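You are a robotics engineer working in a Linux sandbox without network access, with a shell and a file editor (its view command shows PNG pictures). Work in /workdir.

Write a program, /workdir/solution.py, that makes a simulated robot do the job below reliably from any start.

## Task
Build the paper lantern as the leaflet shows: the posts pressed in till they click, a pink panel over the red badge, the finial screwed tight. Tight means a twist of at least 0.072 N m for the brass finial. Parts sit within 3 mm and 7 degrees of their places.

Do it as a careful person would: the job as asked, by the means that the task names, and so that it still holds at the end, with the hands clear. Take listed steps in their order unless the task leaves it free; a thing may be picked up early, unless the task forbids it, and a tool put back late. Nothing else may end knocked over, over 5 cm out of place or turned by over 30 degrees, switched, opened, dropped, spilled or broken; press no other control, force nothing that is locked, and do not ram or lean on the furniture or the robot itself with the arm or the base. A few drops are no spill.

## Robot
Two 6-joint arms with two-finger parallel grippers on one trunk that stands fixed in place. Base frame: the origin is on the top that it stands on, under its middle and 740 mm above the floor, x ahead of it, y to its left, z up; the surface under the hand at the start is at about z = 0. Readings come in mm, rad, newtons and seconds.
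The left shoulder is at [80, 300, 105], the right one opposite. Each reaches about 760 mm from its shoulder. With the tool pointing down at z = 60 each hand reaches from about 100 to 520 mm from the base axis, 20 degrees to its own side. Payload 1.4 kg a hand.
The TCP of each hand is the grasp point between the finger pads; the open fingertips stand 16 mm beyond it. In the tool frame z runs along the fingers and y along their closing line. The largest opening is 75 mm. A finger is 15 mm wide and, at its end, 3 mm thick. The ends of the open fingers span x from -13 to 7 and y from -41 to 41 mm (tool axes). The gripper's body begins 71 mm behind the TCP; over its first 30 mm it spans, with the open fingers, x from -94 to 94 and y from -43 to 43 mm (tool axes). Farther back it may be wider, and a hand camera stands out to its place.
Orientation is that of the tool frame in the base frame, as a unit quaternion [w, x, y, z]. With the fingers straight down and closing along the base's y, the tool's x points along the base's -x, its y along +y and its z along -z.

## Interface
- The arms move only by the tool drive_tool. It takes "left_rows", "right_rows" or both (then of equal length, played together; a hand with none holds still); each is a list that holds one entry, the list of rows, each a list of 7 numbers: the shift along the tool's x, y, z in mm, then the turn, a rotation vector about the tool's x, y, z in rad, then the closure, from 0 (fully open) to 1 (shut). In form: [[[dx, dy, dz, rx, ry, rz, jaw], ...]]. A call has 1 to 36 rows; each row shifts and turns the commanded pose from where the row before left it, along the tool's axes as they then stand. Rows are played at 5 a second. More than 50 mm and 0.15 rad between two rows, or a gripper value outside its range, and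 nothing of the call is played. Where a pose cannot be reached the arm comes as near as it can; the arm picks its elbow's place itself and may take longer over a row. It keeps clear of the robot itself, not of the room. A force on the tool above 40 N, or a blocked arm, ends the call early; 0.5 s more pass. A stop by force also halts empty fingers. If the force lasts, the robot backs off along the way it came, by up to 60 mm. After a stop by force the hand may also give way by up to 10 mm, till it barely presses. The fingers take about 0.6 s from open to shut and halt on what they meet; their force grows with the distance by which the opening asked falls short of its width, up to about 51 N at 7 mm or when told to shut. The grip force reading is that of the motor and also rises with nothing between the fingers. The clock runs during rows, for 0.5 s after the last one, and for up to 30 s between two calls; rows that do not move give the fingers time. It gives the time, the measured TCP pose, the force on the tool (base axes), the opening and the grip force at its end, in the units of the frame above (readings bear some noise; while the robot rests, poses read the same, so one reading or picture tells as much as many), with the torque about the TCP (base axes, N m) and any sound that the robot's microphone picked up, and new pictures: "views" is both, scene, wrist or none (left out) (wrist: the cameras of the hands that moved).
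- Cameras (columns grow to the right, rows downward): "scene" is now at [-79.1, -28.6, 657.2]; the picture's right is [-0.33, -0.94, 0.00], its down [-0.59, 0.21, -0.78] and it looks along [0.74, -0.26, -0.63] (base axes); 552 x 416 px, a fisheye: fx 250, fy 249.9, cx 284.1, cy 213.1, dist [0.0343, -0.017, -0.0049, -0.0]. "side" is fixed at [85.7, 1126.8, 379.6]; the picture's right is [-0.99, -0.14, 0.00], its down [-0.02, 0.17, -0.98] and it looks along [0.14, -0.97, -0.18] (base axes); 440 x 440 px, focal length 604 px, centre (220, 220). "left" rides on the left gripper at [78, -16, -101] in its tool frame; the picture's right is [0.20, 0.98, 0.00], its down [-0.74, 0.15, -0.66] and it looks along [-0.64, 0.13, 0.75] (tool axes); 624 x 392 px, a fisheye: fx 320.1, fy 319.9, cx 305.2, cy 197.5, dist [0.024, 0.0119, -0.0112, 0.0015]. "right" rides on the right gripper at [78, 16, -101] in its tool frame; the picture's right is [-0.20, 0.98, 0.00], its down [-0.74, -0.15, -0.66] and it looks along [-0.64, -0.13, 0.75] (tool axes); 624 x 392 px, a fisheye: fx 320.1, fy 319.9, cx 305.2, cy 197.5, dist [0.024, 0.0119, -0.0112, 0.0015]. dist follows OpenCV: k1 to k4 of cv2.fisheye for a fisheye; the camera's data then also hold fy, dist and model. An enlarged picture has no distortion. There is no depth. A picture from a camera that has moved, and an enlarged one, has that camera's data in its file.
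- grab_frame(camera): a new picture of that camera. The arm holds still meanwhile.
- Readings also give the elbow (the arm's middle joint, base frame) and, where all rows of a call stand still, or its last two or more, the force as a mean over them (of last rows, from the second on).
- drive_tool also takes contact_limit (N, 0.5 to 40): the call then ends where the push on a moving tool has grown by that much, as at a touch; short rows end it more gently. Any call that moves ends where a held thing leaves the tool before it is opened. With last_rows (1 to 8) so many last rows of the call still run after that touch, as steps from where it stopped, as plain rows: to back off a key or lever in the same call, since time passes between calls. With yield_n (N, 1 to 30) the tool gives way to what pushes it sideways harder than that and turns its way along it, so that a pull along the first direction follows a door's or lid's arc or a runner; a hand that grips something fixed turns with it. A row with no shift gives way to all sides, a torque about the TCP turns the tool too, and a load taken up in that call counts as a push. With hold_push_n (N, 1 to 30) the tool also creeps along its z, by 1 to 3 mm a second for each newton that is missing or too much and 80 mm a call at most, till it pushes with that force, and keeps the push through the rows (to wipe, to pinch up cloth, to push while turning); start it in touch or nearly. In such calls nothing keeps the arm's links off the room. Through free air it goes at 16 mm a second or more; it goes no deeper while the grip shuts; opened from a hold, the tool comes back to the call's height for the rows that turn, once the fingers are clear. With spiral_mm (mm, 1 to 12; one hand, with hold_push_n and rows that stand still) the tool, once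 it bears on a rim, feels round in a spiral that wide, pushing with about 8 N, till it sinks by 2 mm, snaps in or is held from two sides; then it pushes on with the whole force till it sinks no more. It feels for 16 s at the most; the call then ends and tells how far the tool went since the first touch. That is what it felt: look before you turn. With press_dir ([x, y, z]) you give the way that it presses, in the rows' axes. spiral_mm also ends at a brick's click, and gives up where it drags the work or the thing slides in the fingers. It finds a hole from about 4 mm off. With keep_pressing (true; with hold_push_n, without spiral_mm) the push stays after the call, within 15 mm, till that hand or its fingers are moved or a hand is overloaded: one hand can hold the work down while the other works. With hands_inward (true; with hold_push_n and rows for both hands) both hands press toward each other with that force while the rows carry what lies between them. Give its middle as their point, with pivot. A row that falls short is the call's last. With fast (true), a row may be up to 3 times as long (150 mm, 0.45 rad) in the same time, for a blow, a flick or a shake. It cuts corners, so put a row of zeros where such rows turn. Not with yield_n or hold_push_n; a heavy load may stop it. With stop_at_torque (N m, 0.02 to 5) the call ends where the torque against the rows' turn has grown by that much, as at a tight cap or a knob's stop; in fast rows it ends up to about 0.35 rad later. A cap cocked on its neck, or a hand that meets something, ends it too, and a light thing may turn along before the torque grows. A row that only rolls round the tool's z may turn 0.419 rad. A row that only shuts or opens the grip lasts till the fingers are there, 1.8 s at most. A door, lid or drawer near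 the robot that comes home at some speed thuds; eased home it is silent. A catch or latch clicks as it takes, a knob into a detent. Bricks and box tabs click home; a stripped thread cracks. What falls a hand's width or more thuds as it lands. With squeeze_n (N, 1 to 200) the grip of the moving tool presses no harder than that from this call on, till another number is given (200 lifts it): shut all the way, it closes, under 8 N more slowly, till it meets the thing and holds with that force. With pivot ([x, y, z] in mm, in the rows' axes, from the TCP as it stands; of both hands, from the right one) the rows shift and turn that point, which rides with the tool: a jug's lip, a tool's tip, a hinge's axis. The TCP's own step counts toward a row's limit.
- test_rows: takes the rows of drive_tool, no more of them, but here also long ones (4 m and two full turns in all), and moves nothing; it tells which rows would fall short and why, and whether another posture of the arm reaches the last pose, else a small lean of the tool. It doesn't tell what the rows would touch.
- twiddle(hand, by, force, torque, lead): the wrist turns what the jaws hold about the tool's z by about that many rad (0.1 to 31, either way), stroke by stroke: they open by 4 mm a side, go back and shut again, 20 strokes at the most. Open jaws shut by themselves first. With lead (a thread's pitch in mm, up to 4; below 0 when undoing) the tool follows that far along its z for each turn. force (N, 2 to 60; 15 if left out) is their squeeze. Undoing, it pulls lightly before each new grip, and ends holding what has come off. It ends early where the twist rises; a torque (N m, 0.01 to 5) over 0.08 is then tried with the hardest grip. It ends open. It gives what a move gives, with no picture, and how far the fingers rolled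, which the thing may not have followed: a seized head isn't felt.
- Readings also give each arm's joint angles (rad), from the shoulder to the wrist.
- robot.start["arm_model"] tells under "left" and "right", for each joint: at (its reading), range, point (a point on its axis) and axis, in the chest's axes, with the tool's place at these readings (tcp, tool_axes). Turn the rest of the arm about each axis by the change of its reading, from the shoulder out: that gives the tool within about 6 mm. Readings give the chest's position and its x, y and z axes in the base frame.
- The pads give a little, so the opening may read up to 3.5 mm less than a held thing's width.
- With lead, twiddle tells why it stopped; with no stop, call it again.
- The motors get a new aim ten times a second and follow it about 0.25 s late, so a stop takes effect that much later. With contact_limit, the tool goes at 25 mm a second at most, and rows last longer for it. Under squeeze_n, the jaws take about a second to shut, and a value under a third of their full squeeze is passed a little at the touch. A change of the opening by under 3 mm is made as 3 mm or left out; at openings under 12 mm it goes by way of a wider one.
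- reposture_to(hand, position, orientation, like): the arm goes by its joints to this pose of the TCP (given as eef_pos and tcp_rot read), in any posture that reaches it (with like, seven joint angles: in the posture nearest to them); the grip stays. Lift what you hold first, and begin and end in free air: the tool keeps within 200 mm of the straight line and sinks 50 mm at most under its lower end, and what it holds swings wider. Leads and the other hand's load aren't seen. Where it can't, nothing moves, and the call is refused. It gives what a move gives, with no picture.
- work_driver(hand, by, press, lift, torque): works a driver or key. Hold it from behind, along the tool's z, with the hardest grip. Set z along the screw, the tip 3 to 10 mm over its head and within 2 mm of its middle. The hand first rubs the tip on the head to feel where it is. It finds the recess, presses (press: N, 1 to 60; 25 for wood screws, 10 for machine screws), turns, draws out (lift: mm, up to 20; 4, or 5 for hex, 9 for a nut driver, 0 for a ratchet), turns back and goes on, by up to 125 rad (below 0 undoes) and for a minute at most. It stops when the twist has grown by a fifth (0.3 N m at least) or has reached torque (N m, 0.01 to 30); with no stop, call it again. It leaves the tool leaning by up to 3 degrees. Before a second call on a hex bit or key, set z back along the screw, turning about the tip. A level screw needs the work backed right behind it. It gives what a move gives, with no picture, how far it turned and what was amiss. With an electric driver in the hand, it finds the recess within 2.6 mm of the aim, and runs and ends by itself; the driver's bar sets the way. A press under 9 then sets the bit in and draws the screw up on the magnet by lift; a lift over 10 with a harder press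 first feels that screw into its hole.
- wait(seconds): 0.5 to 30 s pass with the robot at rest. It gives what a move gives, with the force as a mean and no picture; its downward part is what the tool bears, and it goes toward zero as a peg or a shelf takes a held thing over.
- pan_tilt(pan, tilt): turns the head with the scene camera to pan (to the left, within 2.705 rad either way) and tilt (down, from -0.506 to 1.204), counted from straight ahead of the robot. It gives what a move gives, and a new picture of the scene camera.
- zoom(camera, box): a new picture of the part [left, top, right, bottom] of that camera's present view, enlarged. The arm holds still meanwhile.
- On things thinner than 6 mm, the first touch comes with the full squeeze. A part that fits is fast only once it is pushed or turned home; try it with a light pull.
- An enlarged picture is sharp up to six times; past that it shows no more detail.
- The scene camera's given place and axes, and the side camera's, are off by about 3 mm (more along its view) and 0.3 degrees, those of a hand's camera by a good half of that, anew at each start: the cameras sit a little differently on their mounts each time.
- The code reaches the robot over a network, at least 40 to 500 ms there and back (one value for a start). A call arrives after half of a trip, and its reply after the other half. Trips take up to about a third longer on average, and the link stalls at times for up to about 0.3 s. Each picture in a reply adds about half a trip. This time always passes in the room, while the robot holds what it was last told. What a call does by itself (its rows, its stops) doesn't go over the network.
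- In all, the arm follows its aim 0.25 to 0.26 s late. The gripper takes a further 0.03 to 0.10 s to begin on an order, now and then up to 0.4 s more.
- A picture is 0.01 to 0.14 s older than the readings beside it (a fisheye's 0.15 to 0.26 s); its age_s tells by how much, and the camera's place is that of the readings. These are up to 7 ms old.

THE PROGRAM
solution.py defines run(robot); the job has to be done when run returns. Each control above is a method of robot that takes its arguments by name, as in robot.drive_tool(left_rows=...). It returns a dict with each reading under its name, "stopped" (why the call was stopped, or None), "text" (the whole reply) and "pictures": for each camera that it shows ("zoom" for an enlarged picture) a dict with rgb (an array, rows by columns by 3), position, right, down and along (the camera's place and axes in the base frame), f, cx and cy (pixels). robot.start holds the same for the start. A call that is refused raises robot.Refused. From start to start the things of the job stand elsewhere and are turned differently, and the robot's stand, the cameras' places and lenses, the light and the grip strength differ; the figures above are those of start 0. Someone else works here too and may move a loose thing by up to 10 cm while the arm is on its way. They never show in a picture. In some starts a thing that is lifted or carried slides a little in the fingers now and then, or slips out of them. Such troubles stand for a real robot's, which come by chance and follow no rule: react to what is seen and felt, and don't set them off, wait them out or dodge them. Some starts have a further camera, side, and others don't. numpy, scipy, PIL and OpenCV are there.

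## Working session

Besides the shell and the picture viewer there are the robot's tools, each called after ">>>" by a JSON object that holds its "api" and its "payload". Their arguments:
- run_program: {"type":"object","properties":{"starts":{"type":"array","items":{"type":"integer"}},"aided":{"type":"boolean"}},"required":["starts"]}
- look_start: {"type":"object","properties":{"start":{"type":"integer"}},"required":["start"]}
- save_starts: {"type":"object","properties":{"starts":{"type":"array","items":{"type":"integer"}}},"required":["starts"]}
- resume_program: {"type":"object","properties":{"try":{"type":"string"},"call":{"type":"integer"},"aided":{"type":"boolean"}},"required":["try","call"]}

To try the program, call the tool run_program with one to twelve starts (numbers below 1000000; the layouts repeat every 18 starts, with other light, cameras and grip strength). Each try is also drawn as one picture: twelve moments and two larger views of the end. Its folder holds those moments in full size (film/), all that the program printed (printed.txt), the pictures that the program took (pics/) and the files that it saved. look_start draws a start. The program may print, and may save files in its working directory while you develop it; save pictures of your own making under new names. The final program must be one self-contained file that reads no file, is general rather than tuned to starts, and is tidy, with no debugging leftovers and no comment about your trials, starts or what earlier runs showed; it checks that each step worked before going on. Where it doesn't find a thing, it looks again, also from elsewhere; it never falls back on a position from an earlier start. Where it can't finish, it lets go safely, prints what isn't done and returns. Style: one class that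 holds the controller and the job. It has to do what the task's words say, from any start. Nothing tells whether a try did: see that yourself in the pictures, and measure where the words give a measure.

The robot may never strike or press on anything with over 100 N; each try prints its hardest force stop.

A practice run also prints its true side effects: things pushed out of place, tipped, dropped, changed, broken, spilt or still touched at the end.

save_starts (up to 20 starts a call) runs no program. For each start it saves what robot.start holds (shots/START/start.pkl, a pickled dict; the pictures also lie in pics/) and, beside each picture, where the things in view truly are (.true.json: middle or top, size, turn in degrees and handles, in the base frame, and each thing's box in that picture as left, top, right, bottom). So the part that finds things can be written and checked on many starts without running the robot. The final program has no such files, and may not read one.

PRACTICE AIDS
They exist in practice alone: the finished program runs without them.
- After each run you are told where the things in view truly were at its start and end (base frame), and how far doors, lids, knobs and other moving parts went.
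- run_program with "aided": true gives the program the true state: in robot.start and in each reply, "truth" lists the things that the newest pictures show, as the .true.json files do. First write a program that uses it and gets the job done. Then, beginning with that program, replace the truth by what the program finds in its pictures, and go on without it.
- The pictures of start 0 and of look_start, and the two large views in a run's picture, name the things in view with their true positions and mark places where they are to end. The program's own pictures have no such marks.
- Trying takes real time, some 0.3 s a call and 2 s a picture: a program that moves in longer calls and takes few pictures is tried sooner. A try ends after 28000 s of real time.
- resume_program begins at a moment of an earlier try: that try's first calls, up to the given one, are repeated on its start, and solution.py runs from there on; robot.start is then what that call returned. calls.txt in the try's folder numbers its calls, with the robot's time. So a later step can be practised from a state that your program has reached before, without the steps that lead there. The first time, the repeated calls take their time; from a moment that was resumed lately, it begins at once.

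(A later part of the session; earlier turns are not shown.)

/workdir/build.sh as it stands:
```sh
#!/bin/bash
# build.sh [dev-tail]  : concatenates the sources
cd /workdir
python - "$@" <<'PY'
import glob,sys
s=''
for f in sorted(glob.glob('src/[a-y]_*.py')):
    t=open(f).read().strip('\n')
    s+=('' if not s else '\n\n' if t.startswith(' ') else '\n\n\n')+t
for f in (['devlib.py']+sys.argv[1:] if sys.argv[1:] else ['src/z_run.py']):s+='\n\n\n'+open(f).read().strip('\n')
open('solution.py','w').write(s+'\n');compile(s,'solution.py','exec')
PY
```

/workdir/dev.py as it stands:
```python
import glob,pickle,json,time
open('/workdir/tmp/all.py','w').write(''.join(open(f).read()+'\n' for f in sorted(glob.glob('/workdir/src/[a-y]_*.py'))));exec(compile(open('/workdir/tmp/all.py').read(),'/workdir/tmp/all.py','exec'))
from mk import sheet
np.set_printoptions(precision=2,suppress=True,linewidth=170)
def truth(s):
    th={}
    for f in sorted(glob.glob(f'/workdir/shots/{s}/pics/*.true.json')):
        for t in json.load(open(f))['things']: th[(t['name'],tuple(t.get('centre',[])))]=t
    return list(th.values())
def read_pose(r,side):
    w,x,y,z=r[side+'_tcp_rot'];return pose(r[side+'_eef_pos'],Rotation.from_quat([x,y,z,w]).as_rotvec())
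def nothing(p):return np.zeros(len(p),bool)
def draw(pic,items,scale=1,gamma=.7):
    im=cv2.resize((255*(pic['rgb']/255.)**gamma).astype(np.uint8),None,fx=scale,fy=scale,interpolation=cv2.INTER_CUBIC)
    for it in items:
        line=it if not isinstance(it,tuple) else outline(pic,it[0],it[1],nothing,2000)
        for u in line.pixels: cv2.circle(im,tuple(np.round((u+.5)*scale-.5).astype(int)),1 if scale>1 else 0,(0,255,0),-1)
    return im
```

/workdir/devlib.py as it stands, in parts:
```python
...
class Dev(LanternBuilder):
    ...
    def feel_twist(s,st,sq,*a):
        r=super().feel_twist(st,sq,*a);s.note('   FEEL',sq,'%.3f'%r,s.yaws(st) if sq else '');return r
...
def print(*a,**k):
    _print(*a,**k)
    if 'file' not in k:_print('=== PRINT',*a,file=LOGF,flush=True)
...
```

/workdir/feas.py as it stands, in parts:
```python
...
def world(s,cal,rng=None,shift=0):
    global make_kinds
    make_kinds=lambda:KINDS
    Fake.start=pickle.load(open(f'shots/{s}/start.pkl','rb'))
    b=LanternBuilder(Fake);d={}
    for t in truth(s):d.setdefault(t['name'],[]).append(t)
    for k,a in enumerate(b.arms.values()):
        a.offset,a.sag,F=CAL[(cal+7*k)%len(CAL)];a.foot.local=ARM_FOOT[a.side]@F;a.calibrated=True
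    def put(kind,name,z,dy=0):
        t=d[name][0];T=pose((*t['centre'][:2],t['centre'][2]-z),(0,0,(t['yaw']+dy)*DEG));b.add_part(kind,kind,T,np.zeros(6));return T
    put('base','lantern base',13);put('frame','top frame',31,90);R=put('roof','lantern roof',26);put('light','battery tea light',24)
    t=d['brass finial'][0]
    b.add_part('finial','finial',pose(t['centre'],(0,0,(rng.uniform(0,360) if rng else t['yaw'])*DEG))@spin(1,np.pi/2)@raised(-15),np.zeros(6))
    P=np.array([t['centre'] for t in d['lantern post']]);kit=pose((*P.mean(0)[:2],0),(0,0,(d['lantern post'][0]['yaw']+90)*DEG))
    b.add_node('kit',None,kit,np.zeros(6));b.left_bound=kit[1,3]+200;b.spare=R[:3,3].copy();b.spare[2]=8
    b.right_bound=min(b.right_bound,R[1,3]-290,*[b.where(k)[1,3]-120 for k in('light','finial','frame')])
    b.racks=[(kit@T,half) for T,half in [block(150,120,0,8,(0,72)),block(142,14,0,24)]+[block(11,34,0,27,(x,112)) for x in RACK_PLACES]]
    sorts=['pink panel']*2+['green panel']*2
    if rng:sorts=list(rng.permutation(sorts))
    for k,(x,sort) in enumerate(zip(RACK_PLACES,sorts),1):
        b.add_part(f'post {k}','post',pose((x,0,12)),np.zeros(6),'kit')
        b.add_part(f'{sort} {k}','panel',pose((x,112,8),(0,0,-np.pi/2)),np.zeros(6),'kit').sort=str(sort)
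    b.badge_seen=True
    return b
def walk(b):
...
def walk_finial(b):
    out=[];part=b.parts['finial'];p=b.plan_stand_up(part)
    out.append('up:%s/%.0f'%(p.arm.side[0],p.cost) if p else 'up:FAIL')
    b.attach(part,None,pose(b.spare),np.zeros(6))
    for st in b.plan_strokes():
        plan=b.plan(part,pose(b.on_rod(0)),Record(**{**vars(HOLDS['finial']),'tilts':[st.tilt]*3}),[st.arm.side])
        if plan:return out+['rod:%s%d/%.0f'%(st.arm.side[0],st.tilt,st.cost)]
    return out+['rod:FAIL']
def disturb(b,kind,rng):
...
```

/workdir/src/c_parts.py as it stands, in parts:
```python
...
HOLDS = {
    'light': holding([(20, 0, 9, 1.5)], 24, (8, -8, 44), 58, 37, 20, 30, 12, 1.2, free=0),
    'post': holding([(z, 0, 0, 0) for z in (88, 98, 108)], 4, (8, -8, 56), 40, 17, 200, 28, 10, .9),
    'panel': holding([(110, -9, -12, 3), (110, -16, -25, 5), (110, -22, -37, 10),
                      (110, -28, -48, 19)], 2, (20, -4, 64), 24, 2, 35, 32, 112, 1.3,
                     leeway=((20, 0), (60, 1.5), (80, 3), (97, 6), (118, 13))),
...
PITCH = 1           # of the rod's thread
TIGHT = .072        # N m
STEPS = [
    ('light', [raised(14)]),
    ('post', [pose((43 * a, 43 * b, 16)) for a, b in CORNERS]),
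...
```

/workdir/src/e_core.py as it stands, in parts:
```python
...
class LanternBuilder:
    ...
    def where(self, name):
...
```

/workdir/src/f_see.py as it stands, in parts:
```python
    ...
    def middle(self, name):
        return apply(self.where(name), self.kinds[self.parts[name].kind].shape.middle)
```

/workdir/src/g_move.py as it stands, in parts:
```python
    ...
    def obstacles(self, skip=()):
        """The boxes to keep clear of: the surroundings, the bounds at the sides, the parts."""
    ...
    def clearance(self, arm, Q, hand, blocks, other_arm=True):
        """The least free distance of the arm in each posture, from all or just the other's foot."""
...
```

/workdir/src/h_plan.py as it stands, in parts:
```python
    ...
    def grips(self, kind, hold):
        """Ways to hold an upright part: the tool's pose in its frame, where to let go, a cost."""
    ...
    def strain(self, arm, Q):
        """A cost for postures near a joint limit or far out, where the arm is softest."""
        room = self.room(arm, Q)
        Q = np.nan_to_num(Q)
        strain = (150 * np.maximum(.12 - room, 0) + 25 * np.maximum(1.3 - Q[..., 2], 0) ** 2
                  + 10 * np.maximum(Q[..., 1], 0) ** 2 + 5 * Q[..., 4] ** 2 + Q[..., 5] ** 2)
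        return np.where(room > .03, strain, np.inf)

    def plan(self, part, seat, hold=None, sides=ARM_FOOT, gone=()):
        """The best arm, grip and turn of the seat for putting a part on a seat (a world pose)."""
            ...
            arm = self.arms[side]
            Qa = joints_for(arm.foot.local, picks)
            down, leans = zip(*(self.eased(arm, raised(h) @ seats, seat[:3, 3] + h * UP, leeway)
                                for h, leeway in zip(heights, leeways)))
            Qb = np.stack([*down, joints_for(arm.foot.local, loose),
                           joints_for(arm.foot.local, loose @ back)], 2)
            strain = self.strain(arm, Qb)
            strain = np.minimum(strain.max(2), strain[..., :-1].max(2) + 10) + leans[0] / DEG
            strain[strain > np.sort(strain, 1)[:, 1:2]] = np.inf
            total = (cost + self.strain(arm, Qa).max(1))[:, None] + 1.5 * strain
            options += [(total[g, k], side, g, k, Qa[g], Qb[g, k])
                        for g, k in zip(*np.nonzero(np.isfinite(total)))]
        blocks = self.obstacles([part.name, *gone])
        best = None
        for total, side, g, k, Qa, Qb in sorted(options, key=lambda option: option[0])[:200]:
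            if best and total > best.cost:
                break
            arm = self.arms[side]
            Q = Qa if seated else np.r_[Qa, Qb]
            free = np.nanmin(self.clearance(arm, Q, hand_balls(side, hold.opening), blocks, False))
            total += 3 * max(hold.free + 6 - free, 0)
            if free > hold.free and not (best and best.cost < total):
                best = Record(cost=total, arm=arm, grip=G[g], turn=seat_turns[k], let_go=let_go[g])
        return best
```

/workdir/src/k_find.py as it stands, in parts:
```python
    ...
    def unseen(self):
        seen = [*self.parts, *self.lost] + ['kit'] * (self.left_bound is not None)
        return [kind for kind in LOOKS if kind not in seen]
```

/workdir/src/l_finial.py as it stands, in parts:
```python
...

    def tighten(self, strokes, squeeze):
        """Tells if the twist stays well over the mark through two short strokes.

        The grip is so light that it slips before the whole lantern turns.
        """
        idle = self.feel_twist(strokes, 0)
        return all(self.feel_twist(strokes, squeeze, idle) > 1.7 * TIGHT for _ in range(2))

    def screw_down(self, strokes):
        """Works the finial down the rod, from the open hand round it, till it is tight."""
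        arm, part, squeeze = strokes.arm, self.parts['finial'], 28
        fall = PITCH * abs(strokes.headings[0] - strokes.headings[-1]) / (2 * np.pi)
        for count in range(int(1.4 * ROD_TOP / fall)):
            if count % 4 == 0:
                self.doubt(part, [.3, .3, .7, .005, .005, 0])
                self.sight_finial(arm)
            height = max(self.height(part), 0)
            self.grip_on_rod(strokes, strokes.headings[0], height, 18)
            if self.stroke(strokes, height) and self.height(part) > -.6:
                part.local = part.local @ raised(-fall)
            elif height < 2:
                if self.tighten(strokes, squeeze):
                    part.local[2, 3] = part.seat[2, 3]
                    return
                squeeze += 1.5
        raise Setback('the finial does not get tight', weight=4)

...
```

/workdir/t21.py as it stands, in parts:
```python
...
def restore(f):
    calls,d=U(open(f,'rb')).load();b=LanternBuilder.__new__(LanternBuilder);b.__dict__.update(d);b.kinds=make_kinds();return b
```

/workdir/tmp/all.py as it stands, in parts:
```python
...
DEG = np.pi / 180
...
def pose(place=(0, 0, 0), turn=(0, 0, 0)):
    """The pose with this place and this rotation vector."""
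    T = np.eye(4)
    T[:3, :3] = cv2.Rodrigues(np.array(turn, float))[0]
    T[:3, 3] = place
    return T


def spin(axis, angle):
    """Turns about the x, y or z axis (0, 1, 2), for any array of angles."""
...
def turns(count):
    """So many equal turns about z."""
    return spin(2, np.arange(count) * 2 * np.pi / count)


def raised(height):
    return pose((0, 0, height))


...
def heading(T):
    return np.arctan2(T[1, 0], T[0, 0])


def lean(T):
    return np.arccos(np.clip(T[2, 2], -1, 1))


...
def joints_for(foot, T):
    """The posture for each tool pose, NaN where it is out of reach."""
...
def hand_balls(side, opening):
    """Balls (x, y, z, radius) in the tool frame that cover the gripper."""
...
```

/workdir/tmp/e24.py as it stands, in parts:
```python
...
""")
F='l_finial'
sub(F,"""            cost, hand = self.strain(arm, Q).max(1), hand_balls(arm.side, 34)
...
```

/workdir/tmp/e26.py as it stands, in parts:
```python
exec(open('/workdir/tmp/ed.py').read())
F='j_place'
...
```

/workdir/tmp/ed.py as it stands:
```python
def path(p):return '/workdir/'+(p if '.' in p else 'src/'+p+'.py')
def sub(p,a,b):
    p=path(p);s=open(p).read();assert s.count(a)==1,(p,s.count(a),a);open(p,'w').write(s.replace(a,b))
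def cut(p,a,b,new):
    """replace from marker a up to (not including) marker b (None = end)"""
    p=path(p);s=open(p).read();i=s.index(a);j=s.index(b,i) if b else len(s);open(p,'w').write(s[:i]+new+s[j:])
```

View /workdir/runs/035_start1009/film.png

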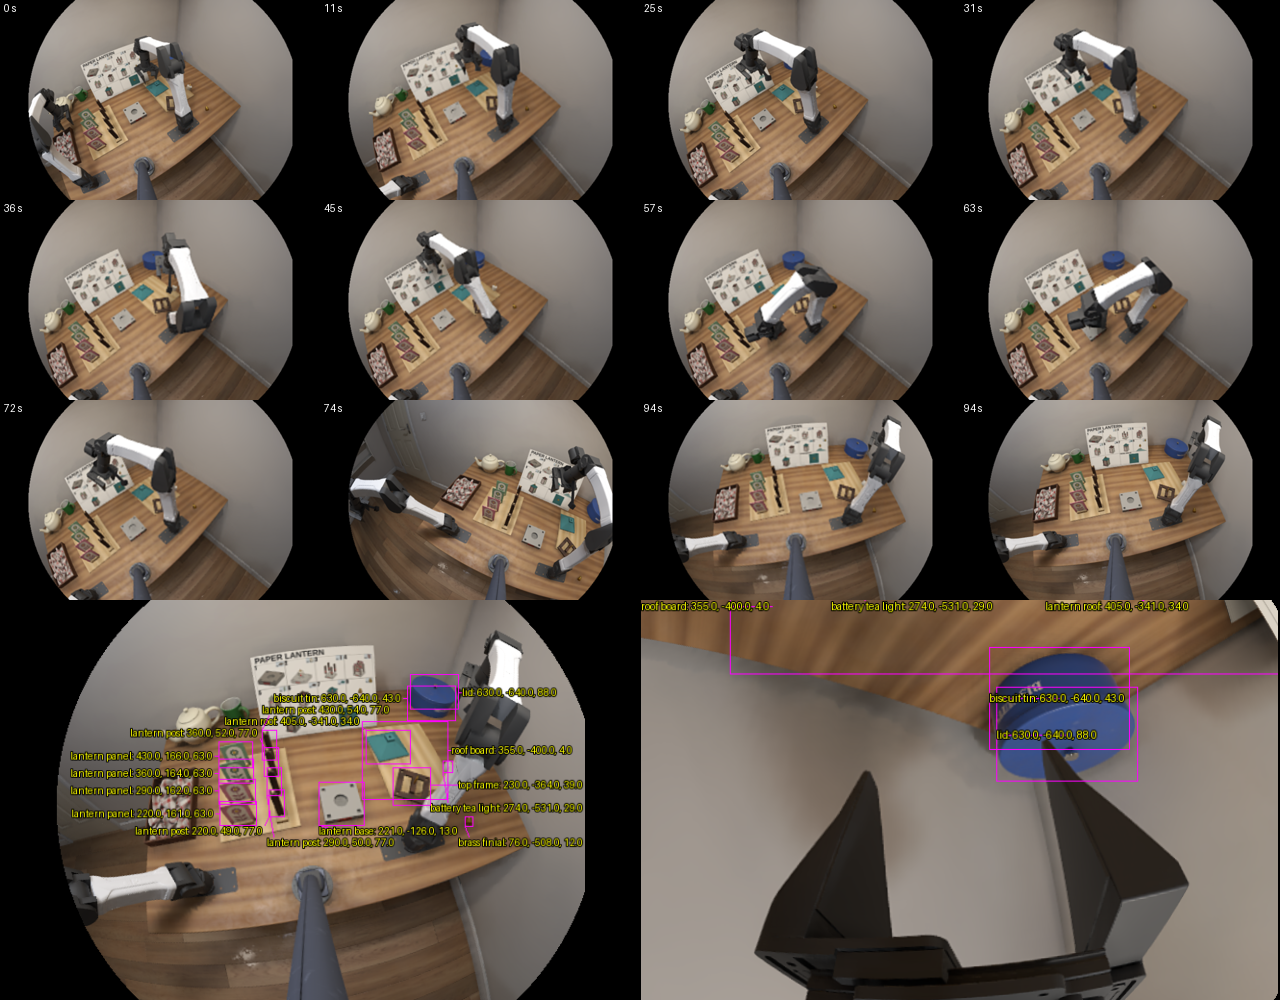

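```bash
cd /workdir && cat t21.py | head -30; cat > t40.py <<'E'
exec(open('t21.py').read())
b=restore('runs/035_start1009/ck_end.pkl')
for n,p in b.parts.items():print(n,b.where(n)[:3,3],round(heading(b.where(n))/DEG),round(lean(b.where(n))/DEG))
print(b.right_bound,b.left_bound,b.unseen(),b.lost)
part=b.parts['light'];seat=b.where('base')@raised(14);hold=HOLDS['light']
print(b.plan(part,seat))
import inspect
arm=b.arms['right'];print(arm.offset,arm.calibrated)
G,lg,c=(np.array(v) for v in zip(*b.grips('light',hold)))
T=b.where('light');back=raised(-hold.back)
Qa=joints_for(arm.foot.local,np.stack([T@G@back,T@G,raised(30)@T@G],1));sa=b.strain(arm,Qa).max(1)
print('pick ok',np.isfinite(sa).sum(),len(sa))
idx=np.argsort(sa)[:np.isfinite(sa).sum()]
blocks=b.obstacles(['light'])
fr=[b.clearance(arm,Qa[g],hand_balls('right',58),blocks,False).min() for g in idx];print(np.round(fr,0))
seats=seat@turns(24)@G[:,None]
Qb=joints_for(arm.foot.local,np.stack([raised(18)@seats,seats,seats@back],2));sb=b.strain(arm,Qb).max(2);print('seat ok',np.isfinite(sb).any(1).sum())
for g in idx[:8]:
    ks=np.argsort(sb[g])[:6]
    print(g,round(np.arccos(-G[g][2,2])/DEG),[(int(k),round(sb[g,k],1),round(b.clearance(arm,Qb[g,k],hand_balls('right',58),blocks,False).min(),1)) for k in ks if np.isfinite(sb[g,k])])
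E
python t40.py 2>&1 | cut -c1-250
```

```text
exec(open('dev.py').read())
def load(f):
    p=json.load(open(f[:-4]+'.json'));p['rgb']=cv2.imread(f)[...,::-1].copy();return p
def pic_calls(run):
    L=pickle.load(open(f'runs/{run}/log.pkl','rb'))
    files=sorted((f for f in glob.glob(f'runs/{run}/pics/*.png') if not f.split('/')[-1].startswith('000')),key=lambda f:int(f.split('/')[-1].split('_')[0]))
    calls=[n for n,name,k,r in L if name in('zoom','grab_frame','pan_tilt')]
    assert len(files)==len(calls),(len(files),len(calls))
    return dict(zip(calls,files))
class U(pickle.Unpickler):
    def find_class(s,m,n):
        return globals()[n] if n in globals() and m not in('builtins',) and 'numpy' not in m and m!='types' else super().find_class(m,n)
def restore(f):
    calls,d=U(open(f,'rb')).load();b=LanternBuilder.__new__(LanternBuilder);b.__dict__.update(d);b.kinds=make_kinds();return b
post 1 [221.26  50.46  11.9 ] 2 0
pink panel 1 [218.21 162.42   7.87] -88 0
post 2 [291.41  52.47  11.96] 2 0
pink panel 2 [288.18 164.32   7.95] -88 0
post 3 [361.25  54.41  12.09] 2 0
green panel 3 [358.16 166.23   8.02] -88 0
post 4 [431.21  56.28  12.22] 2 0
green panel 4 [428.13 168.14   8.09] -88 0
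roof [ 409.34 -338.61    8.01] 5 0
finial [  66.18 -497.94   15.29] -142 90
frame [ 233.94 -362.18    8.56] 148 0
light [ 279.33 -521.26    6.02] -91 23
base [ 224.23 -123.86   -0.01] -91 0
-640.3864963995047 253.56164928060883 [] {}
None
[-0.01  0.01 -0.    0.01  0.02  0.04] False
pick ok 117 336
[ 11.  11.  11.  14.  14.  14.   5.   8.  11.   8.   6.  -7.  -5.  -3. -18.  16.  16. -21.  16.  13. -16. -30.  -1. -14. -36. -23.  -4. -32. -14. -32.   6. -42. -41.
 -30. -49. -47.  13.  12.  13.  -1. -52. -49.  13. -14. -46. -30. -57. -62. -62. -44. -49. -38. -63. -53. -46. -61. -32. -57. -63. -61. -26. -61.  -5. -17. -74. -76.
   8. -72. -32. -64.  11.  10. -66. -66.  10. -65. -65. -70. -64. -47. -62. -65. -60. -76. -57. -77. -79. -81. -83. -73. -83. -67. -83. -61. -76. -79. -69. -20. -63.
 -74. -65. -62. -77. -89. -86. -90. -37. -81. -24. -49. -89. -28. -63. -11. -95. -61. -60.]
seat ok 336
314 44 [(7, np.float64(0.1), np.float64(-39.5)), (8, np.float64(0.5), np.float64(-45.9)), (6, np.float64(1.3), np.float64(-1.2)), (9, np.float64(2.1), np.float64(-11.0)), (5, np.float64(3.1), np.float64(0.0)), (10, np.float64(3.9), np.float64(0.0))]
290 40 [(7, np.float64(0.0), np.float64(-37.9)), (8, np.float64(0.3), np.float64(-44.3)), (6, np.float64(0.9), np.float64(-0.2)), (9, np.float64(1.6), np.float64(-10.5)), (5, np.float64(2.4), np.float64(-0.1)), (10, np.float64(3.1), np.float64(-0.1))
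266 36 [(7, np.float64(0.0), np.float64(-32.3)), (8, np.float64(0.2), np.float64(-38.3)), (6, np.float64(0.7), np.float64(-0.1)), (9, np.float64(1.2), np.float64(-7.5)), (5, np.float64(1.9), np.float64(-0.1)), (10, np.float64(2.5), np.float64(-0.1))]
289 40 [(8, np.float64(0.0), np.float64(-37.9)), (9, np.float64(0.3), np.float64(-44.3)), (7, np.float64(0.9), np.float64(-0.2)), (10, np.float64(1.6), np.float64(-10.5)), (6, np.float64(2.4), np.float64(-0.1)), (11, np.float64(3.1), np.float64(-0.1)
313 44 [(8, np.float64(0.1), np.float64(-39.5)), (9, np.float64(0.5), np.float64(-45.9)), (7, np.float64(1.3), np.float64(-1.2)), (10, np.float64(2.1), np.float64(-11.0)), (6, np.float64(3.1), np.float64(0.0)), (11, np.float64(3.9), np.float64(0.0))]
265 36 [(8, np.float64(0.0), np.float64(-32.3)), (9, np.float64(0.2), np.float64(-38.3)), (7, np.float64(0.7), np.float64(-0.1)), (10, np.float64(1.2), np.float64(-7.5)), (6, np.float64(1.9), np.float64(-0.1)), (11, np.float64(2.5), np.float64(-0.1))
242 32 [(7, np.float64(0.0), np.float64(-23.9)), (8, np.float64(0.2), np.float64(-29.3)), (6, np.float64(0.5), np.float64(-0.1)), (9, np.float64(0.9), np.float64(-2.4)), (5, np.float64(1.5), np.float64(-0.1)), (10, np.float64(2.0), np.float64(-0.1))]
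291 40 [(6, np.float64(0.0), np.float64(-37.9)), (7, np.float64(0.3), np.float64(-44.3)), (5, np.float64(0.9), np.float64(-0.2)), (8, np.float64(1.6), np.float64(-10.5)), (4, np.float64(2.4), np.float64(-0.1)), (9, np.float64(3.1), np.float64(-0.1))]
```

```bash
cd /workdir && for s in 1008 1017; do echo == $s; grep -E "FEEL|TWIST|STROKE" runs/035_start$s/log.txt | awk '/STROKE/{if($7+0<1.3&&$6!="")print; next}{print}' | grep -v "h [2-9]" | sed -e 's/TWIST \([-0-9.]*\) .*/\1/' -e 's/^#[0-9]* t[0-9]* *//' | tr '\n' ' ' | sed -e 's/STROKE/\nSTROKE/g' -e 's/\(FEEL [^]]*\]\|FEEL 0 [-0-9.]*\)/\1\n/g' | cut -c1-230 | grep -v "^ *$" | tail -42; done
```

```text
== 1008
STROKE True h 1.79  
STROKE True h 1.54  
STROKE True h 1.38  
STROKE True h 1.13  
STROKE True h 0.88  
STROKE True h 0.63 [(' base', -97.0, 0, 13.0), (' roof', 172.0, 0, 167.0), ('inial', -158.0, 0, 208.0)] 
STROKE True h 0.40 [(' base', -97.0, 0, 13.0), (' roof', 173.0, 0, 167.0), ('inial', 112.0, 0, 208.0)] 
STROKE True h 0.15 [(' base', -97.0, 0, 13.0), (' roof', 172.0, 0, 167.0), ('inial', 22.0, 0, 207.0)] 
STROKE True h 0.00 [(' base', -97.0, 0, 13.0), (' roof', 172.0, 0, 167.0), ('inial', -67.0, 0, 207.0)] 
STROKE True h 0.00 [(' base', -97.0, 0, 13.0), (' roof', 172.0, 0, 167.0), ('inial', -110.0, 0, 207.0)] 
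STROKE True h 0.00 [(' base', -97.0, 0, 13.0), (' roof', 172.0, 0, 167.0), ('inial', -126.0, 0, 207.0)] 
STROKE False h 0.00 [(' base', -97.0, 0, 13.0), (' roof', 174.0, 0, 167.0), ('inial', -126.0, 0, 207.0)] 0.107 0.083 0.084 0.085 0.101 0.127 FEEL 0 0.096  0.237 0.161 0.188 0.165 0.248 0.361 FEEL 28 0.129 [(' base', -97.0, 0, 13.0
 0.219 0.188 0.147 0.279 0.208 0.313 FEEL 28 0.131 [(' base', -97.0, 0, 13.0), (' roof', 172.0, 0, 167.0), ('inial', -130.0, 0, 207.0)]
== 1017
STROKE True h 1.79  
STROKE False h 1.52  0.146 0.141 0.122 0.119 0.090 0.131 FEEL 0 0.120  0.083 0.112 0.155 0.128 0.141 0.113 FEEL 28 0.009 [(' base', -128.0, 0, 13.0), (' roof', -129.0, 0, 167.0), ('inial', 150.0, 0, 209.0)]
STROKE False h 1.52  0.153 0.177 0.154 0.100 0.173 0.136 FEEL 0 0.148  0.148 0.138 0.152 -0.000 0.052 0.133 FEEL 29.5 -0.053 [(' base', -128.0, 0, 13.0), (' roof', -129.0, 0, 167.0), ('inial', 106.0, 0, 209.0)]
STROKE True h 1.20  
STROKE False h 0.93  0.130 0.140 0.108 0.122 0.156 0.158 FEEL 0 0.137  0.171 0.167 0.185 0.172 0.136 0.122 FEEL 31.0 0.020 [(' base', -128.0, 0, 13.0), (' roof', -129.0, 0, 167.0), ('inial', -33.0, 0, 208.0)]
STROKE False h 0.93  0.094 0.132 0.080 0.146 0.129 0.139 FEEL 0 0.125  0.108 0.051 0.134 0.129 0.147 0.165 FEEL 32.5 0.000 [(' base', -128.0, 0, 13.0), (' roof', -129.0, 0, 167.0), ('inial', -73.0, 0, 208.0)]
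STROKE False h 0.93  0.091 0.127 0.109 0.108 0.151 0.138 FEEL 0 0.127  0.080 0.153 0.153 0.153 0.169 0.086 FEEL 34.0 0.016 [(' base', -128.0, 0, 13.0), (' roof', -129.0, 0, 167.0), ('inial', -110.0, 0, 208.0)]
STROKE True h 0.69 [(' base', -128.0, 0, 13.0), (' roof', -128.0, 0, 167.0), ('inial', 156.0, 0, 208.0)] 
STROKE False h 0.42 [(' base', -128.0, 0, 13.0), (' roof', -128.0, 0, 167.0), ('inial', 154.0, 0, 208.0)] 0.138 0.142 0.105 0.156 0.121 0.156 FEEL 0 0.136  0.109 0.100 0.157 0.150 0.118 0.120 FEEL 35.5 -0.007 [(' base', -128.0, 0,
STROKE True h 0.42 [(' base', -128.0, 0, 13.0), (' roof', -128.0, 0, 167.0), ('inial', 24.0, 0, 207.0)] 
STROKE False h 0.16 [(' base', -128.0, 0, 13.0), (' roof', -128.0, 0, 167.0), ('inial', 13.0, 0, 207.0)] 0.123 0.158 0.146 0.115 0.092 0.154 FEEL 0 0.133  0.144 0.141 0.145 0.147 0.124 0.125 FEEL 37.0 0.003 [(' base', -128.0, 0, 1
STROKE True h 0.00 [(' base', -128.0, 0, 13.0), (' roof', -129.0, 0, 167.0), ('inial', -94.0, 0, 207.0)] 
STROKE False h 0.00 [(' base', -128.0, 0, 13.0), (' roof', -127.0, 0, 167.0), ('inial', -155.0, 0, 207.0)] 0.127 0.145 0.076 0.085 0.132 0.100 FEEL 0 0.108  0.256 0.441 0.404 FEEL 38.5 0.315 [(' base', -132.0, 0, 13.0), (' roof', 
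 0.357 0.246 0.376 0.458 FEEL 38.5 0.252 [(' base', -137.0, 0, 13.0), (' roof', -138.0, 0, 167.0), ('inial', -167.0, 0, 207.0)]
```

```bash
cd /workdir && cat > fl.sh <<'E'
#!/bin/bash
grep -E "FEEL|TWIST|STROKE" runs/$1/log.txt | grep -v "h [1-9]" | sed -e 's/TWIST \([-0-9.]*\) .*/\1/' -e 's/^#[0-9]* t[0-9]* *//' -e "s/[(' )]\+\(base\|roof\|inial\)', \([-0-9]*\).0, [0-9]*, \([0-9]*\).0)/ \1 \2/g" | tr '\n' ' ' | sed -e 's/STROKE/\nSTROKE/g' -e 's/\(FEEL [^]]*\]\)/\1\n/g' | cut -c1-200 | grep -v "^ *$" | tail -${2:-8}
E
chmod +x fl.sh; for s in 1014 1013 1018 1016; do echo == $s; ./fl.sh 035_start$s 7; done; grep "truth base" runs/035_start1014/log.txt | head -3; cat t35.py | head -30; sed -n 60,80p feas.py
```

```text
== 1014
STROKE True h 0.41 [ base -75, roof 104, inial -49] 
STROKE True h 0.11 [ base -75, roof 104, inial -151] 
STROKE True h 0.00 [ base -77, roof 102, inial 174] 
STROKE True h 0.00 [ base -77, roof 102, inial 166] 
STROKE True h 0.00 [ base -80, roof 99, inial 161] 
STROKE True h 0.00 [ base -81, roof 98, inial 157] 0.167 0.170 0.165 0.128 0.129 0.129 FEEL 0 0.144  0.304 0.467 0.502 FEEL 28 0.340 [ base -92, roof 87, inial 145]
 0.238 0.318 0.368 FEEL 28 0.199 [ base -92, roof 87, inial 145]
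== 1013
STROKE True h 0.38 [ base -88, roof -179, inial 77] 
STROKE True h 0.12 [ base -88, roof -179, inial -18] 
STROKE True h 0.00 [ base -88, roof -179, inial -113] 
STROKE False h 0.00 [ base -88, roof -178, inial -126] 0.118 0.056 0.065 0.116 0.124 0.174 FEEL 0 0.107  0.259 0.233 0.215 0.210 0.248 0.264 FEEL 28 0.127 [ base -88, roof -179, inial -137]
 0.302 0.296 0.170 0.165 0.116 0.287 FEEL 28 0.100 [ base -88, roof -179, inial -142]
STROKE False h 0.00 [ base -88, roof -178, inial -145] -0.007 0.031 0.151 0.091 0.040 0.123 FEEL 0 0.087  0.310 0.315 0.283 FEEL 29.5 0.212 [ base -88, roof -180, inial -149]
 0.299 0.318 0.376 FEEL 29.5 0.260 [ base -94, roof 175, inial -155]
== 1018
STROKE True h 0.72 [ base -96, roof -7, inial 121] 
STROKE True h 0.38 [ base -96, roof -6, inial 31] 
STROKE True h 0.13 [ base -96, roof -7, inial -59] 
STROKE True h 0.00 [ base -96, roof -6, inial -148] 
STROKE False h 0.00 [ base -96, roof -5, inial -178] 0.099 0.136 0.148 0.150 0.146 0.150 FEEL 0 0.146  0.192 0.236 0.258 0.304 0.259 0.223 FEEL 28 0.110 [ base -97, roof -7, inial 169]
STROKE False h 0.00 [ base -97, roof -6, inial 142] 0.120 0.106 0.048 0.110 0.120 0.133 FEEL 0 0.103  0.185 0.374 0.261 0.279 0.269 FEEL 29.5 0.192 [ base -97, roof -7, inial 130]
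 0.374 0.344 0.349 FEEL 29.5 0.243 [ base -100, roof -11, inial 126]
== 1016
STROKE True h 0.98  
STROKE True h 0.72 [ base -62, roof 117, inial 131] 
STROKE True h 0.46 [ base -62, roof 117, inial 38] 
STROKE True h 0.19 [ base -62, roof 117, inial -57] 
STROKE True h 0.00 [ base -62, roof 117, inial -126] 
STROKE False h 0.00 [ base -62, roof 118, inial -141] 0.134 0.078 0.093 0.062 0.076 0.106 FEEL 0 0.083  0.272 0.324 0.345 FEEL 28 0.251 [ base -63, roof 116, inial -143]
 0.295 0.256 0.360 FEEL 28 0.225 [ base -66, roof 113, inial -148]
import sys
exec(open('feas.py').read())
kind=sys.argv[1];n=0;bad=0
for rep in range(int(sys.argv[2])):
  for s in range(18):
    rng=np.random.default_rng(s+100*rep);b=world(s,int(rng.integers(27)),rng);d=disturb(b,kind,rng);m=b.middle(kind)[:2].round()
    if kind=='base':w=walk(b)+walk_finial(b)
    else:
        full=list(STEPS);k=[x[0] for x in full].index(kind) if kind!='finial' else 6
        for sort,seats in full[:k]:
            for seat,part in zip(seats,[p for p in b.parts.values() if p.sort==sort]):part.seat=seat;b.attach(part,'base',seat,SEATED)
        STEPS[:]=full[k:k+1];w=walk(b) if kind!='finial' else walk_finial(b);STEPS[:]=full
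    n+=1
    bad+='FAIL' in ' '.join(w)
    if 'FAIL' in ' '.join(w) or 'SHIFT' in ' '.join(w):print(s,kind,m,' '.join(w),flush=True)
print(kind,bad,'of',n)
def disturb(b,kind,rng):
    part=b.parts[kind];T0=part.local.copy()
    for _ in range(100):
        a=rng.uniform(0,2*np.pi);d=rng.uniform(40,100)*np.array([np.cos(a),np.sin(a),0])
        part.local=pose(d+T0[:3,3],(0,0,rng.uniform(-.3,.3)))@pose(-T0[:3,3])@T0
        balls=b.kinds[kind].balls;P=apply(part.local,balls[:,:3])
        blocks=b.obstacles([kind])[1:]+[block(60,60,0,100,(60,y)) for y in(-300,300)]
        if min((distance_to_block(P,*B)-balls[:,3]).min() for B in blocks)>8:return d
```

```bash
cd /workdir && cat > tmp/e27.py <<'E'
exec(open('/workdir/tmp/ed.py').read())
F='h_plan'
sub(F,"""            strain[strain > np.sort(strain, 1)[:, 1:2]] = np.inf
""","")
cut(F,"        blocks = self.obstacles([part.name, *gone])",None,'''        blocks = self.obstacles([part.name, *gone])
        hands = {side: hand_balls(side, hold.opening) for side in sides}
        best, at_pick = None, {}

        def free_in(side, Q):
            return np.nanmin(self.clearance(self.arms[side], Q, hands[side], blocks, False))

        for total, side, g, k, Qa, Qb in sorted(options, key=lambda option: option[0]):
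            if best and total > best.cost:
                break
            if (side, g) not in at_pick:
                at_pick[side, g] = free_in(side, Qa)
            free = at_pick[side, g]
            if free > hold.free and not seated:
                free = min(free, free_in(side, Qb))
            total += 3 * max(hold.free + 6 - free, 0)
            if free > hold.free and not (best and best.cost < total):
                best = Record(cost=total, arm=self.arms[side], grip=G[g], turn=seat_turns[k],
                              let_go=let_go[g])
        return best
''')
F='l_finial'
sub(F,"""    def tighten(self, strokes, squeeze):
        \"\"\"Tells if the twist stays well over the mark through two short strokes.

        The grip is so light that it slips before the whole lantern turns.
        \"\"\"
        idle = self.feel_twist(strokes, 0)
        return all(self.feel_twist(strokes, squeeze, idle) > 1.7 * TIGHT for _ in range(2))
""","""    def tighten(self, strokes, squeeze):
        \"\"\"Returns the twist that lasts through two short strokes.

        The grip is so light that it slips about when the whole lantern would turn.
        \"\"\"
        idle = self.feel_twist(strokes, 0)
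        twist = self.feel_twist(strokes, squeeze, idle)
        return min(twist, self.feel_twist(strokes, squeeze, idle)) if twist > ENOUGH else twist
""")
sub(F,"""                if self.tighten(strokes, squeeze):
                    part.local[2, 3] = part.seat[2, 3]
                    return
                squeeze += 1.5
""","""                twist = self.tighten(strokes, squeeze)
                if twist > ENOUGH:
                    part.local[2, 3] = part.seat[2, 3]
                    return
                squeeze += 2 if twist > TIGHT / 2 else .5
""")
sub('c_parts',"""TIGHT = .072        # N m
""","""TIGHT = .072        # N m
ENOUGH = 1.7 * TIGHT    # as read, with a margin for the joints' friction
""")
E
python tmp/e27.py; ./build.sh; python - <<'E'
exec(open('t21.py').read())
b=restore('runs/035_start1009/ck_end.pkl')
t=time.time();p=b.plan(b.parts['light'],b.where('base')@raised(14));print(p and (p.cost,np.arccos(-p.grip[2,2])/DEG),time.time()-t)
HOLDS['light'].free=-2
t=time.time();p=b.plan(b.parts['light'],b.where('base')@raised(14));print(p and (p.cost,np.arccos(-p.grip[2,2])/DEG),time.time()-t)
arm=b.arms['right'];G=b.grips('light',HOLDS['light'])
# which obstacle
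T=b.where('base')@raised(15.5)@turns(24)[7]@G[266][0];q=joints_for(arm.foot.local,T@np.array([raised(0),raised(-50)]))
hand=hand_balls('right',58)
print(q,b.clearance(arm,q,hand,[],False))
for B in b.obstacles(['light']):
    c=b.clearance(arm,q,hand,[B],False)
    if c.min()<5:print(B[0][:3,3],B[1],c)
E
```

```text
(np.float64(39.13364654546037), np.float64(32.0)) 0.9099147319793701
(np.float64(33.13364654546037), np.float64(32.0)) 0.7568590641021729
[[ 0.86 -0.55  2.64  0.41  0.06  0.08]
 [ 0.88 -0.73  2.55  0.69  0.07  0.09]] [ -2.03 -32.04]
[   0.    0. -250.] [2000. 2000.  250.] [ -2.03 -32.04]
[832.    0.   72.5] [ 300.  2000.    72.5] [ -2.03 -32.04]
[630.88   0.   111.33] [  50 2000  155] [ -2.03 -32.04]
[ 0.  0. 55.] [50. 50. 55.] [ -2.03 -32.04]
[  0.   0. 100.] [ 35  35 700] [ -2.03 -32.04]
[   0.   -740.39  750.  ] [2000.  100.  750.] [ -2.03 -32.04]
[1180.    553.56   29.  ] [1000.  300.   29.] [ -2.03 -32.04]
[221.28  50.49  72.9 ] [ 9.  9. 61.] [ -2.03 -32.04]
[221.3   50.52 137.4 ] [4.  4.  3.5] [ -2.03 -32.04]
[218.15 162.43  62.87] [37.5  1.  55. ] [ -2.03 -32.04]
[291.36  52.59  72.96] [ 9.  9. 61.] [ -2.03 -32.04]
[291.31  52.73 137.46] [4.  4.  3.5] [ -2.03 -32.04]
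[288.13 164.33  62.95] [37.5  1.  55. ] [ -2.03 -32.04]
[361.23  54.58  73.09] [ 9.  9. 61.] [ -2.03 -32.04]
[361.22  54.77 137.59] [4.  4.  3.5] [ -2.03 -32.04]
[358.1  166.24  63.02] [37.5  1.  55. ] [ -2.03 -32.04]
[431.17  56.45  73.22] [ 9.  9. 61.] [ -2.03 -32.04]
[431.14  56.64 137.72] [4.  4.  3.5] [ -2.03 -32.04]
[428.07 168.15  63.09] [37.5  1.  55. ] [ -2.03 -32.04]
[ 409.34 -338.61   13.51] [58.5 58.5  5.5] [ -2.03 -32.04]
[ 409.34 -338.61   24.01] [45. 45.  5.] [ -2.03 -32.04]
[ 409.34 -338.6    34.51] [30.  30.   5.5] [ -2.03 -32.04]
[ 409.34 -338.6    49.51] [13.8 13.8  9.5] [ -2.03 -32.04]
[  71.85 -501.12   15.27] [11.  11.   6.5] [ -2.03 -32.04]
[  84.92 -508.47   15.22] [7.  7.  8.5] [ -2.03 -32.04]
[ 257.02 -324.73   12.54] [54. 10.  4.] [ -2.03 -32.04]
[ 210.87 -399.65   12.57] [54. 10.  4.] [ -2.03 -32.04]
[ 271.41 -385.26   12.44] [10. 34.  4.] [ -2.03 -32.04]
[ 196.48 -339.11   12.68] [10. 34.  4.] [ -2.03 -32.04]
[ 233.96 -362.2    18.26] [34.   8.   9.7] [ -2.03 -32.04]
[ 234.04 -362.23   49.26] [ 3.   3.  21.3] [ -2.03 -32.04]
[ 224.23 -123.86   12.99] [56. 56. 13.] [ -2.03 -32.04]
[324.77 125.53   4.03] [150. 120.   4.] [ -2.03 -32.04]
[326.68  53.56  12.  ] [142.  14.  12.] [ -2.03 -32.04]
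[218.72 162.7   13.44] [11.  34.  13.5] [ -2.03 -32.04]
[288.7  164.58  13.51] [11.  34.  13.5] [ -2.03 -32.04]
[358.67 166.45  13.58] [11.  34.  13.5] [ -2.03 -32.04]
[428.65 168.33  13.65] [11.  34.  13.5] [ -2.03 -32.04]
```

```bash
cd /workdir && python - <<'E'
exec(open('tmp/ed.py').read())
sub('c_parts',"30, 12, 1.2, free=0),","30, 12, 1.2, free=-1),")
sub('feas.py',"    t=d['brass finial'][0]\n","""    t=d['battery tea light'][0];L=b.parts['light'];a=rng.uniform(0,6.3) if rng else 0
    if t['tilt']>3:
        u=np.array(t['centre'][:2])-d.get('roof board',[{'centre':R[:3,3]}])[0]['centre'][:2];a=np.arctan2(u[1],u[0])+(rng.normal()*.5 if rng else 0)
        L.local=pose(t['centre'])@spin(2,a)@spin(1,t['tilt']*DEG)@raised(-23.5)
    t=d['brass finial'][0]
""")
E
./build.sh; cat > t41.py <<'E'
import sys
exec(open('feas.py').read())
n=bad=0
for rep in range(int(sys.argv[1]),int(sys.argv[2])):
  for s in range(18):
    rng=np.random.default_rng(s+100*rep);b=world(s,int(rng.integers(27)),rng);d=disturb(b,'base',rng);m=b.middle('base')[:2].round();t0=time.time()
    w=walk(b)+walk_finial(b);n+=1;bad+='FAIL' in ' '.join(w)
    worst=max([float(x.split('/')[1]) for x in w if '/' in x and ':' not in x] or [0])
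    print(rep,s,m,'worst %.0f'%worst,'t%.0f'%(time.time()-t0),' '.join(w) if 'FAIL' in ' '.join(w) or 'SHIFT' in ' '.join(w) or worst>60 else '',flush=True)
print(bad,'of',n)
E
export OMP_NUM_THREADS=1 OPENBLAS_NUM_THREADS=1; (timeout 560 python t41.py 0 3 > tmp/sw_a.txt 2>&1 &) ; timeout 560 python t41.py 3 6 > tmp/sw_b.txt 2>&1; cat tmp/sw_a.txt tmp/sw_b.txt | wc -l; cat tmp/sw_a.txt tmp/sw_b.txt | grep -E "/| of |Error" | cut -c1-220
```

```text
108
0 0 [ 305. -223.] worst 73 t7 r8/18 r8/4 r16/11 r20/19 r32/33 l56/57 r36/73 r28/12 r52/55 r24/13 r32/18 up:r/138 rod:r28/31
0 1 [230. -72.] worst 62 t9 r28/32 r12/8 r16/13 l16/18 l20/20 r32/25 l28/16 l20/38 r52/62 r20/9 r36/22 up:r/16 rod:r24/29
0 2 [ 199. -148.] worst 61 t8 r8/11 r16/14 r20/22 l20/22 l16/17 l48/43 l36/34 r36/61 l28/53 r28/17 r44/37 up:r/134 rod:r32/34
0 3 [362. 249.] worst 55 t12 l44/55 l12/7 l12/6 l8/2 SHIFT[[36.  -0.   0.4] l48 z45 c2 cpu6] l12/6 l24/36 l36/29 l36/20 l28/14 l24/13 l36/27 up:r/32 rod:l28/31
0 4 [ 228. -207.] worst 37 t16 r0/21 r8/19 r8/3 r12/11 SHIFT[[-36.   0.  -0.] l48 z45 c2 cpu8] r20/24 l44/36 l44/37 r32/23 green:FAIL r12/19 r36/22 up:r/23 rod:r28/31
0 17 [ 266. -101.] worst 52 t11 r8/15 r12/10 r16/17 l16/14 l16/14 r40/30 SHIFT[[ -0.  -36.    0.4] r36 z60 c11 cpu6] l40/52 l40/39 l28/18 r16/7 r24/12 up:r/114 rod:r20/25
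1 0 [ 196. -186.] worst 42 t15 r8/15 r8/39 r8/4 r16/15 SHIFT[[ 0. 36.  0.] l48 z45 c1 cpu9] r28/28 l48/42 l44/36 r28/14 green:FAIL r12/16 r36/24 up:r/15 rod:r24/30
1 2 [ 240. -161.] worst 64 t8 r8/11 r12/10 r16/16 r20/30 l40/41 l48/39 l40/40 r36/40 r56/64 r12/15 r32/17 up:r/131 rod:r24/28
1 3 [336. 176.] worst 64 t7 r36/47 l12/7 l8/2 l8/1 l12/6 l20/64 l20/52 l28/10 l24/9 l24/12 l32/21 up:r/43 rod:l28/30
1 5 [243. 230.] worst 53 t10 r40/53 l8/18 l8/1 l8/1 SHIFT[[ 0.  36.   0.4] r48 z45 c10 cpu6] l8/5 l28/31 l20/32 l24/17 l28/15 l20/10 l36/27 up:r/15 rod:l24/29
1 9 [247. 198.] worst 49 t14 r32/43 l8/1 l8/1 l8/1 SHIFT[[-36.    0.   -0.4] r48 z45 c12 cpu7] l12/8 l20/45 l24/49 l32/24 l32/20 l24/16 l44/37 up:r/16 rod:l28/33
1 10 [347. -81.] worst 57 t14 r8/14 r20/21 r24/25 r32/35 l16/18 r44/37 l36/39 r44/41 SHIFT[[-36.    0.   -0.4] r48 z45 c7 cpu4] l36/57 r8/46 r32/20 up:r/9 rod:r24/28
1 13 [ 385. -159.] worst 65 t9 r20/29 r20/19 r16/13 r20/22 r32/37 r44/33 r40/38 r40/30 r56/65 r24/15 r40/28 up:r/16 rod:r28/31
1 16 [ 203. -140.] worst 55 t18 r0/21 r12/7 r12/9 r16/14 SHIFT[[-0.  36.   0.4] l48 z45 c10 cpu14] r24/24 r32/23 r36/25 r40/49 r44/55 r24/12 r40/30 up:r/21 rod:r28/31
1 17 [ 249. -120.] worst 63 t11 r8/13 r12/10 r16/17 l28/28 l20/20 r36/23 SHIFT[[-36.   0.  -0.] r28 z60 c14 cpu4] r56/63 l40/31 l36/25 r16/6 r24/8 up:r/113 rod:r20/25
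2 3 [230. 243.] worst 50 t11 r36/50 l12/11 l8/1 l8/1 SHIFT[[25.5 25.5 -0. ] r48 z45 c8 cpu7] l8/2 l20/42 l20/37 l32/16 l28/10 l20/12 l36/29 up:r/138 rod:l24/30
2 6 [ 325. -239.] worst 52 t11 r12/16 r12/6 r16/11 r20/18 SHIFT[[25.5 25.5  0.4] r48 z45 c2 cpu7] r28/32 r52/48 r48/52 r32/17 r28/17 r24/15 r48/44 up:r/17 rod:r32/31
2 9 [277. 183.] worst 67 t8 r28/42 l8/0 l8/0 l8/1 l8/3 l16/67 l16/53 l20/3 l20/3 l20/9 l28/16 up:r/16 rod:l24/27
3 0 [ 270. -226.] worst 59 t11 r8/15 r8/2 r8/4 r16/15 r28/29 r20/51 r32/59 r28/12 SHIFT[[ 0. 36. -0.] r44 z45 c17 cpu5] r48/49 r20/9 r28/17 up:r/13 rod:r20/27
3 2 [287. -48.] worst 65 t9 r8/13 r16/15 l20/19 l16/15 l20/20 l36/34 l28/23 r48/62 l28/65 r24/13 r36/26 up:r/134 rod:r28/31
3 3 [224. 247.] worst 50 t13 r36/50 l4/21 l12/5 l8/1 SHIFT[[25.5 25.5  0.4] r48 z45 c6 cpu6] l8/2 l20/47 l20/37 l36/21 l32/17 l24/13 l44/41 up:r/31 rod:l28/33
3 5 [382. 220.] worst 69 t5 r44/61 l8/4 l8/3 l8/1 l8/5 l16/69 l20/53 l24/5 l24/12 l20/9 l28/13 up:r/13 rod:l24/27
3 6 [ 330. -244.] worst 64 t9 r8/11 r8/7 r12/9 r20/19 r28/32 r20/61 r24/64 r40/30 r52/44 r24/13 r48/40 up:FAIL rod:r32/31
3 9 [255. 197.] worst 42 t13 r28/42 l8/0 l8/0 l8/1 SHIFT[[25.5 25.5  0.4] r48 z45 c4 cpu8] l8/6 l20/31 l32/28 l28/15 l28/15 l20/12 l36/27 up:r/19 rod:l24/27
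3 11 [363. -67.] worst 72 t12 r8/13 r20/22 r12/13 r20/22 l28/34 r40/32 r40/35 r40/31 l52/72 r24/14 r40/29 up:r/26 rod:r28/30
3 12 [ 211. -151.] worst 71 t13 r8/11 r12/26 r12/13 r20/22 l16/17 l40/36 l36/70 l52/71 l36/40 r20/13 r32/17 up:r/26 rod:r24/30
3 15 [ 291. -125.] worst 63 t12 r8/10 r12/11 r16/18 r28/29 l20/20 l40/36 l40/38 r52/42 r60/63 r12/23 r28/13 up:r/53 rod:r24/27
4 5 [266. 253.] worst 55 t8 r40/55 l8/1 l8/0 l8/1 SHIFT[[25.5 25.5  0.4] l44 z45 c11 cpu5] l12/8 l36/30 l32/25 l36/22 l32/22 l24/14 l44/34 up:r/150 rod:l28/30
4 6 [ 256. -263.] worst 58 t14 r8/10 r8/25 r12/9 r20/19 SHIFT[[ 0.  36.   0.4] r44 z45 c13 cpu7] r28/33 r28/42 r40/38 r36/33 r48/58 r24/15 r48/45 up:r/19 rod:r32/32
4 10 [ 294. -137.] worst 64 t7 r8/13 r16/18 r24/26 r32/37 l20/22 r44/43 l36/64 r40/33 r52/55 r20/14 r40/28 up:r/14 rod:r24/28
4 12 [ 205. -210.] worst 57 t19 r8/12 r16/57 r16/14 r20/23 SHIFT[[-25.5  25.5  -0. ] l48 z45 c3 cpu7] r32/36 r36/43 l48/42 r40/31 r44/39 r24/18 r32/42 up:r/13 rod:r24/31
4 13 [ 328. -205.] worst 69 t10 r20/27 r12/8 r16/12 r20/21 r32/36 r40/37 r56/69 r32/20 r40/36 r24/14 r36/25 up:r/9 rod:r28/30
4 15 [ 355. -147.] worst 62 t9 r8/11 r12/13 r16/18 r28/29 l32/32 l52/59 l48/54 r36/23 r56/62 r12/33 r28/14 up:r/14 rod:r28/28
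4 16 [ 289. -191.] worst 64 t6 r0/20 r12/7 r12/9 r16/14 r20/23 r32/22 r36/27 r32/48 r44/64 r20/8 r32/18 up:r/14 rod:r24/28
4 17 [ 234. -153.] worst 67 t5 r16/23 r12/11 r16/30 l28/32 l16/18 l40/37 l52/67 r28/62 l44/42 r24/15 r36/22 up:r/114 rod:r24/30
5 4 [ 366. -193.] worst 63 t11 r12/23 r8/4 r8/5 r12/10 r20/22 l56/63 l56/58 r24/11 r32/20 r20/9 r28/13 up:r/11 rod:r24/27
5 5 [272. 246.] worst 58 t7 r44/58 l8/4 l8/2 l8/3 SHIFT[[25.5 25.5  0.4] l44 z45 c13 cpu5] l16/11 l24/38 l40/37 l36/23 l36/27 l24/14 l40/28 up:r/153 rod:l28/32
5 8 [219. 226.] worst 48 t13 r32/46 l8/18 l8/1 l8/2 SHIFT[[36.  0. -0.] l44 z45 c12 cpu7] l12/9 l24/26 l36/24 l20/46 l20/48 l24/14 l44/47 up:r/29 rod:l32/33
5 11 [ 240. -169.] worst 61 t10 r8/10 r8/8 r12/10 r16/18 l20/21 r28/15 l52/61 l52/55 l44/37 r20/12 r28/14 up:r/14 rod:r24/28
5 13 [ 298. -200.] worst 45 t9 r20/30 r12/7 r16/12 r20/20 r32/35 r20/45 SHIFT[[-25.5 -25.5   0.4] l48 z45 c4 cpu4] l52/43 r28/17 r40/34 r24/13 r32/17 up:r/15 rod:r28/31
5 15 [363. -88.] worst 49 t21 r8/12 r16/14 r16/18 r24/27 SHIFT[[-25.5 -25.5  -0.4] r48 z45 c3 cpu15] l16/17 l44/40 l36/34 r32/24 r48/40 r8/49 r28/16 up:r/133 rod:r20/26
5 16 [ 263. -190.] worst 43 t14 r8/24 r12/8 r16/11 r16/16 SHIFT[[-0.   0.   0.4] r44 z45 c12 cpu8] r24/26 r40/27 r44/43 r40/36 r44/35 r24/12 r48/39 up:r/19 rod:r28/31
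1 of 54
```

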